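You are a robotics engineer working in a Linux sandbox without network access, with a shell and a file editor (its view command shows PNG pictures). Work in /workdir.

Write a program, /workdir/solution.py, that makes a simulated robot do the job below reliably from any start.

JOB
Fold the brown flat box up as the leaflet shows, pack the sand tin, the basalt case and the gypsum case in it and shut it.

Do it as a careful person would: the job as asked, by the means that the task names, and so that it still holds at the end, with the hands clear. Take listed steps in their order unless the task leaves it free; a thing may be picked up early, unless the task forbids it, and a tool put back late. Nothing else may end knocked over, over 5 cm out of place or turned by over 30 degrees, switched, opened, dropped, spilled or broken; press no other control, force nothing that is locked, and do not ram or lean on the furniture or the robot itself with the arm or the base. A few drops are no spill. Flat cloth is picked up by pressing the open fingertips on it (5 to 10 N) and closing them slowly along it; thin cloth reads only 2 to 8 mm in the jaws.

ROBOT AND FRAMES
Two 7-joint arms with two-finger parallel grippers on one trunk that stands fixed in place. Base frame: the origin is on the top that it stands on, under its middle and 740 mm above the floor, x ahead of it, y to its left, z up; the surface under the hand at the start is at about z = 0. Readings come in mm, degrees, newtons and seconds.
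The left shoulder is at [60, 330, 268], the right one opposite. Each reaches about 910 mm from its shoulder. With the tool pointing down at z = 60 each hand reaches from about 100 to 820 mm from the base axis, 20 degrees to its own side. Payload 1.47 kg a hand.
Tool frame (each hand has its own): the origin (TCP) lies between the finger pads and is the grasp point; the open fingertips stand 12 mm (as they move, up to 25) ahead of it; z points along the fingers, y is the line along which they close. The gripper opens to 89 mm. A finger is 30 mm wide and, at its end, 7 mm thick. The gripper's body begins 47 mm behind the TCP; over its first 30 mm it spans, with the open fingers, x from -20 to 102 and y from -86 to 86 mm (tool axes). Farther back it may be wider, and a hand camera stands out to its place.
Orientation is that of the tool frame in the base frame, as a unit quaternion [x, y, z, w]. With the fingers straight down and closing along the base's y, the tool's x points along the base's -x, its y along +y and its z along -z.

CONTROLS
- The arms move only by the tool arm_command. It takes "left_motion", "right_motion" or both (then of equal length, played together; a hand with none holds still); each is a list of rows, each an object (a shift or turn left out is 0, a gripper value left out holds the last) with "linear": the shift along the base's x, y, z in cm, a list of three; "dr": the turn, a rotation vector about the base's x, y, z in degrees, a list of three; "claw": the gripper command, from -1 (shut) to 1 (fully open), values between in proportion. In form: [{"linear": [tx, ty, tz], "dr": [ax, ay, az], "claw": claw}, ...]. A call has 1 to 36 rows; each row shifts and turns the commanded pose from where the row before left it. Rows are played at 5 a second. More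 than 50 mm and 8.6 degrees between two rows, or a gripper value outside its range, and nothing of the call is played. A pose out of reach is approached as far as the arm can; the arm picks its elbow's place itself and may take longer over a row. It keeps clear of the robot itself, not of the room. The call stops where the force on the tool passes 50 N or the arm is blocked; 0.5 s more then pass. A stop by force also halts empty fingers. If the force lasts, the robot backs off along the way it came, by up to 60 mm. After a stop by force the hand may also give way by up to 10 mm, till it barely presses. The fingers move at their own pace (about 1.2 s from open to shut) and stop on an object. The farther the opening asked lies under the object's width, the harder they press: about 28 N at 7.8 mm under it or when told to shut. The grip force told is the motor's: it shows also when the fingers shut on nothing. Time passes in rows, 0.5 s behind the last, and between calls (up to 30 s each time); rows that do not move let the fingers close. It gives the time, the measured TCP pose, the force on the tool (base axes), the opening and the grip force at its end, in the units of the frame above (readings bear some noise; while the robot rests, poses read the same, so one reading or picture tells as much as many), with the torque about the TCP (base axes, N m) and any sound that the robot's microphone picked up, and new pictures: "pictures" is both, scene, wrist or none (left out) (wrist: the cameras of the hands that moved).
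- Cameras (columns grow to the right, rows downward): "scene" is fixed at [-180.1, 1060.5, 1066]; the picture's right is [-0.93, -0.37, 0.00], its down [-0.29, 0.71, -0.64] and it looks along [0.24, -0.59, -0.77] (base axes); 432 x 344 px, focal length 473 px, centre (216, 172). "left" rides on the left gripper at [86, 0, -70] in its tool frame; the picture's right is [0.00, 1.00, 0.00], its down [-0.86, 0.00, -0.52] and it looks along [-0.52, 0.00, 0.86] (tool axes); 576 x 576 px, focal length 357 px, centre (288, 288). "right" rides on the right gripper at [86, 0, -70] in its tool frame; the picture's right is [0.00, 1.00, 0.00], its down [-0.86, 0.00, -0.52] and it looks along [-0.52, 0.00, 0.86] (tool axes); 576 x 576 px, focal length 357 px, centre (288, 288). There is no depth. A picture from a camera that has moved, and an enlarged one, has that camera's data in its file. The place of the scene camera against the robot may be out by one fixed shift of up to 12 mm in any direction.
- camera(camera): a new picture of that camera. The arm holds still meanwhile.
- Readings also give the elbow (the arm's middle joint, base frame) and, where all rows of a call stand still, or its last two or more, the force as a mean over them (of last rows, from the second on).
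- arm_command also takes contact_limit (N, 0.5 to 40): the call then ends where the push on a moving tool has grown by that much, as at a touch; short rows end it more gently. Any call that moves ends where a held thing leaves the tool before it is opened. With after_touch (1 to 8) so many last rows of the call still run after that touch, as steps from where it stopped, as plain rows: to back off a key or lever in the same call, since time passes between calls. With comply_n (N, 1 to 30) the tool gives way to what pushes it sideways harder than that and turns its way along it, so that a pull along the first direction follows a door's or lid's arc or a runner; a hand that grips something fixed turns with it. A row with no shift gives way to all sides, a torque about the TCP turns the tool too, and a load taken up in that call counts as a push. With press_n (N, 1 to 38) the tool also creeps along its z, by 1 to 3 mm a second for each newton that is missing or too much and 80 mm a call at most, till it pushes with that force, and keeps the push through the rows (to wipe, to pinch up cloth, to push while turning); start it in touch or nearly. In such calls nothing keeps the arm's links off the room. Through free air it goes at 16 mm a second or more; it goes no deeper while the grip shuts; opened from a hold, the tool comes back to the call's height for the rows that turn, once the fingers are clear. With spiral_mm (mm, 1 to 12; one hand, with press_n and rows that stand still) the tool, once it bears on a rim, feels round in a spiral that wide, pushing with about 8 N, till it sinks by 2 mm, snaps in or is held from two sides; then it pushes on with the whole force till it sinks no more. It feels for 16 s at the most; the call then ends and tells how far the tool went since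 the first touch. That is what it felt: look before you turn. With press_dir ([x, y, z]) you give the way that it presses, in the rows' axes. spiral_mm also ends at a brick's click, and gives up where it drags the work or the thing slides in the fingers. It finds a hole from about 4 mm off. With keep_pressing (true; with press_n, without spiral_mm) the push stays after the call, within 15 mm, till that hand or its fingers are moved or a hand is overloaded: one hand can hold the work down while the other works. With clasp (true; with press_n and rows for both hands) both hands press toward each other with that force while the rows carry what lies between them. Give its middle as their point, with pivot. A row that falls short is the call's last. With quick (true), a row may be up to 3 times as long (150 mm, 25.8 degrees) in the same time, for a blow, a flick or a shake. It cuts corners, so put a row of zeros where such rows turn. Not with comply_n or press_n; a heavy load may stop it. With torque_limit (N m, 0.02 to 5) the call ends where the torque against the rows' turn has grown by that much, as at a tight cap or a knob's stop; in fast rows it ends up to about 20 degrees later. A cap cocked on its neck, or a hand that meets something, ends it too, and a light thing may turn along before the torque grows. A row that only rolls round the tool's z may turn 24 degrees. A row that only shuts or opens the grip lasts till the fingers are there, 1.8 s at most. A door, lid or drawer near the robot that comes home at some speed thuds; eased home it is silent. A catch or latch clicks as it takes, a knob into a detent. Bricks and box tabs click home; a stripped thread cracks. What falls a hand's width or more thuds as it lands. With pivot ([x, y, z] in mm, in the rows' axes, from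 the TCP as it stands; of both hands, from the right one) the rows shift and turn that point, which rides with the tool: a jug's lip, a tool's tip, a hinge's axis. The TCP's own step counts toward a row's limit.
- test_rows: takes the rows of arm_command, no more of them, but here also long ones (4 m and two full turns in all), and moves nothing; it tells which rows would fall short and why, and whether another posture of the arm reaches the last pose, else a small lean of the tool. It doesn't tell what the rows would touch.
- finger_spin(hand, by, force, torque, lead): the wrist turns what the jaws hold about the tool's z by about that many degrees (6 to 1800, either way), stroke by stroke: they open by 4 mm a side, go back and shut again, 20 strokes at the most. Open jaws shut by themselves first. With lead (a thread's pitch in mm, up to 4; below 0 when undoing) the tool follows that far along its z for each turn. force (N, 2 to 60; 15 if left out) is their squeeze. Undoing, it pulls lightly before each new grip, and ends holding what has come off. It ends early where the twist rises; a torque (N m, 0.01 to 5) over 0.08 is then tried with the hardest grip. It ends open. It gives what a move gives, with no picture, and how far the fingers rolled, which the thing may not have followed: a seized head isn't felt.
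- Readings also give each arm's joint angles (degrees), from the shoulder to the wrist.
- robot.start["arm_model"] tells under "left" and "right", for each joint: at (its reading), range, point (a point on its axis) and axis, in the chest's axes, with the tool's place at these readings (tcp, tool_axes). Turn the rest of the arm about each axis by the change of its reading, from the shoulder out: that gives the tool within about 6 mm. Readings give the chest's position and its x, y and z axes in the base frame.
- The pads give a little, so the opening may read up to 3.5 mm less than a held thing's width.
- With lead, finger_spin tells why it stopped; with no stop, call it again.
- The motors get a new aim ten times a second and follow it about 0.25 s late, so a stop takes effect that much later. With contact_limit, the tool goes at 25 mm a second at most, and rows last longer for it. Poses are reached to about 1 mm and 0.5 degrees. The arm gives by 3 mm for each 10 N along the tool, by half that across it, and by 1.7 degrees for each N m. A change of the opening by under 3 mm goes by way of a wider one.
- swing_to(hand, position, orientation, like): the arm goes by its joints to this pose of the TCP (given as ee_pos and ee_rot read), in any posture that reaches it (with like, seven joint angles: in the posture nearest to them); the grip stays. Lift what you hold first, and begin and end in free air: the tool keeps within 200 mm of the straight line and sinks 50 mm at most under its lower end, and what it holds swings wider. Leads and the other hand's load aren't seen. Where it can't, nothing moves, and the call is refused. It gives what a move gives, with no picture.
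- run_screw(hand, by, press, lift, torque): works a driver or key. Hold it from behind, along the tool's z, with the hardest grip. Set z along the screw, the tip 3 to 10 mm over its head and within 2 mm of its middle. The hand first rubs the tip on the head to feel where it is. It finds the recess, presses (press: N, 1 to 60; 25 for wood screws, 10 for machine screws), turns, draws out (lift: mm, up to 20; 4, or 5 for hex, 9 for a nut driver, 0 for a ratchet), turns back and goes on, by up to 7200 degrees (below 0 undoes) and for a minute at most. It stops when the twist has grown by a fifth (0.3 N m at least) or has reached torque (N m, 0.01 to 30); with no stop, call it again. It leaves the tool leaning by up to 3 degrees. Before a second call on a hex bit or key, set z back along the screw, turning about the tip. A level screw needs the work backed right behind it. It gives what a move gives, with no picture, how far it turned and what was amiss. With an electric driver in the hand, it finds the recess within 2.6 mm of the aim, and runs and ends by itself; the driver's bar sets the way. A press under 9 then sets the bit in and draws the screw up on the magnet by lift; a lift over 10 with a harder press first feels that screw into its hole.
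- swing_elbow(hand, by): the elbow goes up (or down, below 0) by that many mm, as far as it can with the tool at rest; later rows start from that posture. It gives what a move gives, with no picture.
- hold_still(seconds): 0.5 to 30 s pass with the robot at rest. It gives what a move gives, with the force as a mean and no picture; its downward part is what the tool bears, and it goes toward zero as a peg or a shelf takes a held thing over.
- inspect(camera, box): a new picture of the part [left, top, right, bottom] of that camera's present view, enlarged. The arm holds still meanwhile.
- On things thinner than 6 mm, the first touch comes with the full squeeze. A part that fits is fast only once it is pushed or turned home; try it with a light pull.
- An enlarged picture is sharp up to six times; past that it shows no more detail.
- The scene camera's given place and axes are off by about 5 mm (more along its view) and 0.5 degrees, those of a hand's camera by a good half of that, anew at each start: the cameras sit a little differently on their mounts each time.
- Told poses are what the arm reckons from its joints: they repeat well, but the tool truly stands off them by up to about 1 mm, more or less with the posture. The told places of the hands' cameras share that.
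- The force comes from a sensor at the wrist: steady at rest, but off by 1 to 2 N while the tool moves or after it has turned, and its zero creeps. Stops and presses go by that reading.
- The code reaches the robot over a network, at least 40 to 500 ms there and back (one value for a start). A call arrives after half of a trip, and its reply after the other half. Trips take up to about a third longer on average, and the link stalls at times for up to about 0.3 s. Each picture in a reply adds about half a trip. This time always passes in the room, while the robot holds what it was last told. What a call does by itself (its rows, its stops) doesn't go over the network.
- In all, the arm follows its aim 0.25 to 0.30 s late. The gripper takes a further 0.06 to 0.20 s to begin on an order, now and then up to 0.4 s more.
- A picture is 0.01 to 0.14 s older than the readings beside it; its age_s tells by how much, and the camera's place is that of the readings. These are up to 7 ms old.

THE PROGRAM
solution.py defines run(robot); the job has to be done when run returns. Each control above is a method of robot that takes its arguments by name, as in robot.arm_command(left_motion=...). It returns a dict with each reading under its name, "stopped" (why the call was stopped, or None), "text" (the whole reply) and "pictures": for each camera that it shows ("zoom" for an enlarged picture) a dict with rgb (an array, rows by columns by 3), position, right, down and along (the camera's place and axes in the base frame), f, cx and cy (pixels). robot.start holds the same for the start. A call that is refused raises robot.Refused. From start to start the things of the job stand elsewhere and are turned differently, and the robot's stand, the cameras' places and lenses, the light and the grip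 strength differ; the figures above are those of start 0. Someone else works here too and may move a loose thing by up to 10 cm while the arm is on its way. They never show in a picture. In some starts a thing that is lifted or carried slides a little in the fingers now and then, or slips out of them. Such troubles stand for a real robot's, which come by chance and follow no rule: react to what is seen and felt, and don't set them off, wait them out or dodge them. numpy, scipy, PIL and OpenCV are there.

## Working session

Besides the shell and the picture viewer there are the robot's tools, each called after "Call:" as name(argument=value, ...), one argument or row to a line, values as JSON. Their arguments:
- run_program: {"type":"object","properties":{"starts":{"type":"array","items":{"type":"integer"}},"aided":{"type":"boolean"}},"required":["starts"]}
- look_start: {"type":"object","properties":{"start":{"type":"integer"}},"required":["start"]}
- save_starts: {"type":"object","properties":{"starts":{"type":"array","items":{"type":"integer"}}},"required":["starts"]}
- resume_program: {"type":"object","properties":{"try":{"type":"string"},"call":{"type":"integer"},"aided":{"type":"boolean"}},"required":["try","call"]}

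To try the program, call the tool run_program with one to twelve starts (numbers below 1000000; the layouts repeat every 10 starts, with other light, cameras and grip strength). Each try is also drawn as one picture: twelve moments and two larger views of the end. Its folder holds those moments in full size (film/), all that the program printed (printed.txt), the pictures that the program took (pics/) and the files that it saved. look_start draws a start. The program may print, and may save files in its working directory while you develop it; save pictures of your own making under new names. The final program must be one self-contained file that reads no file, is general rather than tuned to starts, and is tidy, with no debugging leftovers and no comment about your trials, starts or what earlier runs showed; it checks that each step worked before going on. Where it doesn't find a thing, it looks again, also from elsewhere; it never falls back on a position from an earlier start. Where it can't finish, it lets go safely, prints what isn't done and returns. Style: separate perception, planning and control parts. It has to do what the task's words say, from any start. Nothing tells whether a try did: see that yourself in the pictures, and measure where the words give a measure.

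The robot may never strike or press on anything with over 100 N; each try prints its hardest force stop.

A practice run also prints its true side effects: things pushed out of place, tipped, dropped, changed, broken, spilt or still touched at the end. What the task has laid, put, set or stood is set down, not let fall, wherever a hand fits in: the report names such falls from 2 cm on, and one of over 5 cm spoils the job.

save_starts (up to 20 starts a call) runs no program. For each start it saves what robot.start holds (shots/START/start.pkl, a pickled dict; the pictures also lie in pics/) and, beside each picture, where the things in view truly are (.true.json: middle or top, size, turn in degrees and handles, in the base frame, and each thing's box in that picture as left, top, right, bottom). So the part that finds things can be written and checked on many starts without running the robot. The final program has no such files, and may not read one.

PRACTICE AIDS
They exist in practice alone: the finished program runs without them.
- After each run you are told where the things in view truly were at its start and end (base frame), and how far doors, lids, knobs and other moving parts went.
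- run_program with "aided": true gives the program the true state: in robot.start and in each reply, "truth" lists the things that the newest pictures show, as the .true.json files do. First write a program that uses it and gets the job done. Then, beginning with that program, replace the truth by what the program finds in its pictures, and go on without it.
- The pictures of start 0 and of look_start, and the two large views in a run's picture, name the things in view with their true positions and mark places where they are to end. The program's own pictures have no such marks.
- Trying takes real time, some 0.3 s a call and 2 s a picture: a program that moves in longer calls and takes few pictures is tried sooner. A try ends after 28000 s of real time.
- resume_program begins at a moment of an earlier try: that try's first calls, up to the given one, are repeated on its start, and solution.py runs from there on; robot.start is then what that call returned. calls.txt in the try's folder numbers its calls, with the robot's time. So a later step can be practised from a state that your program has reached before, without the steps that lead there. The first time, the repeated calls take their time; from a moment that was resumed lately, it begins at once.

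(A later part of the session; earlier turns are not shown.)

View /workdir/pics/m.png

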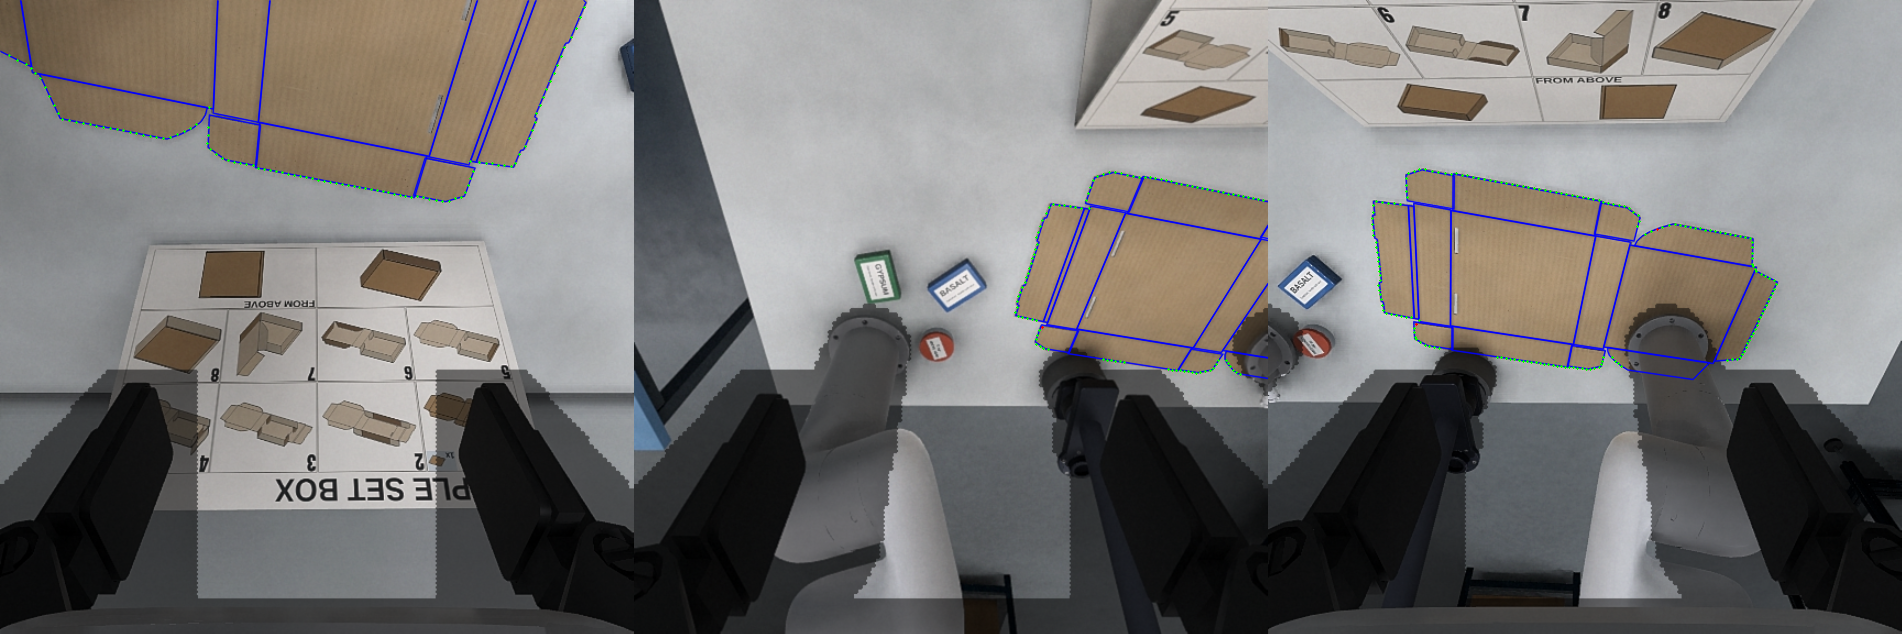

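```bash
cd /workdir && for r in 032 033 035 036; do echo "== $r"; head -c 1500 runs/${r}_start51/log.txt | sed 's/ box=.*//' | cut -c1-130; done; echo; echo == 024; grep -A2 -i ' ear ' runs/024_start51/log.txt | sed 's/cmd=.*dR//; s/M=.*//' | cut -c1-170 | head -20; sed -n '/^def run/,$p' runs/032_start51/solution.py | head -12
```

```text
== 032
LOOK  LBE=88.5 LFE=89.6 LS=82.4 RBE=89.6 RFE=87.7 RS=80.2
[489] fix l p=[187.8,76.5,29.9] e=[-0.9,0.2,-0.5] F=[-0.7,0.3,0.3] g=0.0
[493] hold l p=[187.8,76.2,26.9] e=[2.4,-8.7,12.5] F=[-3.2,-1.2,33.3] g=0.0
[500] nudge r p=[317.6,-56.8,62.4] e=[1.8,0.5,-0.2] F=[3.3,0.7,0.6] g=0.0
LOOK  RS=87.9
[509] nudge r p=[106.3,-60.5,62.0] e=[-1.9,-0.7,-0.8] F=[-4.2,1.0,-1.1] g=0.0
LOOK  LS=88.8
dz -0.06 dr -1.63
[523] lift r p=[222.1,-176.5,63.7] e=[0.0,-1.4,2.0] F=[-0.4,-10.4,7.6] g=0.0
ZOOM rest IW=14.5 WT=5.3
[541] roll r p=[222.4,-44.8,89.2] e=[0.7,0.2,1.1] F=[-0.3,-0.6,1.3] g=0.0
ZOOM 165 FW=90.5 IW=34.8 RFE=90.1 WT=43.2
[544] roll r p=[222.4,-31.7,68.3] e=[0.7,2.1,3.1] F=[1.5,1.2,3.6] g=0.0
ZOOM 200 WT=75.0
[547] roll r p=[222.6,-42.1,52.1] e=[1.7,3.1,3.9] F=[-0.3,3.9,5.0] g=0.0
ZOOM 230 FW=88.5 IW=48.1 LS=90.0 RS=90.0 WT=97.5
[550] roll r p=[222.3,-47.7,48.1] e=[1.6,7.0,6.0] F=[-1.2,11.1,5.0] g=0.0
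ZOOM 250 IW=61.3
[551] roll r p=[222.6,-49.1,48.3] e=[1.9,10.8,7.8] F=[-1.5,16.3,6.0] g=0.0
ZOOM 260
[553] roll r p=[222.6,-51.1,48.2] e=[1.9,12.5,8.2] F=[-2.9,18.9,4.9] g=0.0
ZOOM 267
[554] roll r p=[223.1,-53.7,48.8] e=[2.3,13.6,8.8] F=[-2.5,21.1,4.0] g=0.0
ZOOM 274 IW=63.3 WT=96.0
[556] roll r p=[223.6,-56.9,50.0] e=[2.7,14.5,9.3]
== 033
LOOK  FW=88.4 IW=48.3 LBE=88.4 LFE=89.5 LS=90.0 RBE=89.5 RFE=89.5 RS=90.0 WT=97.5
[551] roll r p=[223.6,-38.0,38.1] e=[0.9,2.2,2.7] F=[0.4,3.1,1.9] g=0.0
ZOOM 243 IW=55.0
[553] roll r p=[223.3,-42.3,35.9] e=[1.2,4.5,3.7] F=[0.5,6.8,3.2] g=0.0
ZOOM 250 IW=61.4
[554] roll r p=[223.5,-43.1,36.2] e=[1.8,8.3,5.7] F=[-2.2,13.3,1.6] g=0.0
ZOOM 255
[556] roll r p=[223.3,-45.2,36.1] e=[1.9,10.7,6.9] F=[-1.1,17.2,3.6] g=0.0
ZOOM 260 IW=63.1 WT=96.1
[558] roll r p=[223.1,-47.4,36.0] e=[2.0,13.1,7.6] F=[-3.4,19.5,4.6] g=0.0
ZOOM 265
[559] roll r p=[223.5,-51.4,36.2] e=[2.7,13.5,8.1] F=[-2.4,23.1,2.0] g=0.0
ZOOM 270 IW=68.1 WT=92.6
[561] roll r p=[223.5,-53.3,36.3] e=[3.4,13.8,9.3] F=[-1.5,20.2,6.2] g=0.0
ZOOM 270 IW=76.0 WT=87.2
ZOOM end FW=51.6 IW=40.2 LS=88.8 RFE=88.1 RS=87.9 WT=56.5
== 035
LOOK  IW=14.5 LBE=88.4 LFE=89.6 LS=88.8 RBE=89.5 RFE=87.7 RS=87.8 WT=5.3
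   NOTE ['right hand out of reach, approached as far as the arm can: row 5 (row 5: joint 4 at its end (1 is at the shoulder); shor
[535] up r p=[217.4,-162.6,79.7] e=[3.5,-5.4,2.1] F=[-0.2,-1.1,-1.0] g=0.0
ZOOM 50 FW=22.3 IW=30.3 WT=15.8
[539] up r p=[217.1,-99.5,111.8] e=[3.3,-5.5,2.7] F=[0.7,-1.0,-0.9] g=0.0
ZOOM 90 FW=62.8 IW=25.7 WT=13.2
[545] roll r p=[218.9,-51.8,82.5] e=[5.2,-3.1,5.4] F=[-0.6,1.3,4.5] g=0.0
ZOOM 175 FW=90.5 IW=35.8 RFE=90.0 WT=48.7
[550] turn r p=[219.7,-47.6,82.1] e=[6.0,-2.8,5.0] F=[3.3,1.6,3.9] g=0.0
ZOOM turn FW=87.1 IW=32.3 WT=54.6
[553] open r p=[219.2,-70.8,81.6] e=[5.4,-3.0,5.5] F=[1.5,1.8,4.0] g=45.9
ZOOM open IW=30.3
[558] down r p=[219.1,-71.2,41.2] e=[5.2,-3.9,4.7] F=[-0.2,1.6,2.4] g=30.9
ZOOM down FW=88.4 IW=51.6 LS=90.0 RS=90.0 WT=96.4
[560] pinch r p=[219.3,-72.8,39.3] e=[5.3,-4.8,4.2] F=[0.4,-0.3,2.7] g=25.8
4.1
ZOOM 24 IW=58.3
[561] pinch r p=[219.4,-74.2,38.8] e=[5.4,-4.2,3.6] F=[0.5,0.7,2.1] g=23.5
8.0
ZOOM 20 IW=61.7
[563] pinch r p=[219.1,-76.0,38.9] e=[5.1,-4.0,3.8]
== 036
LOOK  FW=88.4 IW=51.7 LBE=88.1 LFE=89.5 LS=90.0 RBE=89.2 RFE=89.5 RS=90.0 WT=96.4
[561] down r p=[219.5,-70.0,30.3] e=[0.5,-0.5,-0.6] F=[1.3,2.0,1.2] g=30.9
ZOOM down IW=55.5
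[563] pinch r p=[219.3,-74.3,30.2] e=[0.3,-1.3,-0.9] F=[2.1,-1.7,1.1] g=22.1
ZOOM pinch IW=82.2 LS=88.8 WT=82.8
[565] rock r p=[218.8,-78.5,29.7] e=[-0.2,-1.7,-1.9] F=[1.7,-1.5,-0.9] g=11.9
ZOOM 4 FW=89.7 IW=107.1 WT=70.0
[567] rock r p=[218.5,-80.0,29.9] e=[-0.5,-1.5,-1.5] F=[2.4,1.6,-1.1] g=13.3
ZOOM 8
[568] rock r p=[218.6,-80.0,30.3] e=[-0.4,0.2,-0.8] F=[-0.7,0.3,2.8] g=15.6
ZOOM 12 IW=104.4 WT=68.3
[570] rock r p=[219.4,-81.7,30.4] e=[0.4,0.2,-0.3] F=[0.3,4.3,3.3] g=18.4
ZOOM 16 IW=101.3 RS=88.8
[571] rock r p=[218.7,-79.8,30.3] e=[-0.3,-1.3,-1.1] F=[1.0,-0.8,-0.9] g=13.9
ZOOM 8 IW=106.9 WT=70.1
[573] rock r p=[219.2,-76.4,30.3] e=[0.2,-1.4,-1.4] F=[1.1,-4.0,-1.0] g=9.5
ZOOM 0 IW=109.0
ZOOM open IW=103.3 WT=75.5
ZOOM end

== 024
[378] ear r p=[278.2,-132.7,44.8] e=[0.4,-0.6,0.4] F=[0.0,0.3,-1.1] g=0.0
ZOOM ear LBE=-16.7 LS=88.2 RBE=-13.3 RFE=165.9 RS=80.6 box=([211,-66,2.0],-1,0)
LOOK  LBE=-16.7 LFE=-16.7 RBE=-13.3 RFE=88.1 RS=80.6 box=([211,-65,2.0],-1,0)
   NOTE ['right hand out of reach, approached as far as the arm can: row 5 (row 5: joint 2, 4 at its end (1 is at the shoulder); short by 6.0 mm and 0.0 degrees)']
--
[387] ear r p=[85.6,-168.8,60.9] e=[-55.2,-42.2,16.5] F=[0.4,1.3,-0.8] g=0.0
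ZOOM ear LBE=-16.7 LFE=-16.7 LS=88.2 RBE=-13.3 box=([211,-65,2.0],-1,0)
   NOTE ['right hand out of reach, approached as far as the arm can: row 2 (row 2: joint 2, 4 at its end (1 is at the shoulder); short by 9.0 mm and 0.0 degrees)']
LOOK  LBE=-16.7 LFE=-16.7 LS=88.2 RBE=-13.3 box=([211,-65,2.0],-1,0)
--
[406] ear l p=[282.3,-1.4,45.2] e=[1.0,0.5,0.8] F=[-1.4,0.0,0.5] g=0.0
ZOOM ear LBE=-16.7 LFE=-16.7 LS=88.2 RBE=169.1 RFE=88.0 RS=80.2 box=([210,-65,2.0],-1,0)
LOOK  LBE=-16.7 LFE=-16.7 LS=88.2 RBE=89.9 RFE=88.0 RS=80.2 box=([210,-65,2.0],-1,0)
[418] ear l p=[141.3,-0.2,45.2] e=[1.2,0.5,0.8] F=[-0.3,0.1,0.5] g=0.0
ZOOM ear LBE=167.1 LFE=-16.7 LS=81.8 RBE=89.9 RFE=88.0 RS=80.2 box=([210,-65,2.0],-1,0)
LOOK  LBE=88.8 LFE=-16.7 LS=81.8 RBE=89.9 RFE=88.0 RS=80.2 box=([210,-65,2.0],-1,0)
def run(robot):
    g,B=setup(robot)
    g.go(left=(g.pose('left')[0]+Z*35,None),quiet=True); g.sync('left')
    hold(g,'left',B.tip([-25,62,3],down(90),0),32,z=0)
    nudge(g,'right',B,1,-70,0); nudge(g,'right',B,-1,-75,0)
    P=Panel(g,'right',B,(10,-146),(0,-1),50,-90)
    P.lift(18,50); P.shot('rest')
    P=Panel(g,'right',B,(10,-96.4),(0,-1),97,-90)
    P.up(9)
    c0=(-3.5,51)
    P.go([P.arc(r,a,off=4,ft=5,c0=c0,lam=0,back=b) for r,a,b in ((38,115,0),(38,135,0),(38,145,0),(42,155,2),(42,165,10))],'roll',step=2.5); P.shot(165)
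    P.go([P.arc(r,a,off=4,ft=5,c0=c0,lam=0,back=b) for r,a,b in ((42,175,20),(33,185,30),(33,200,30))],'roll',step=2.5); P.shot(200)
```

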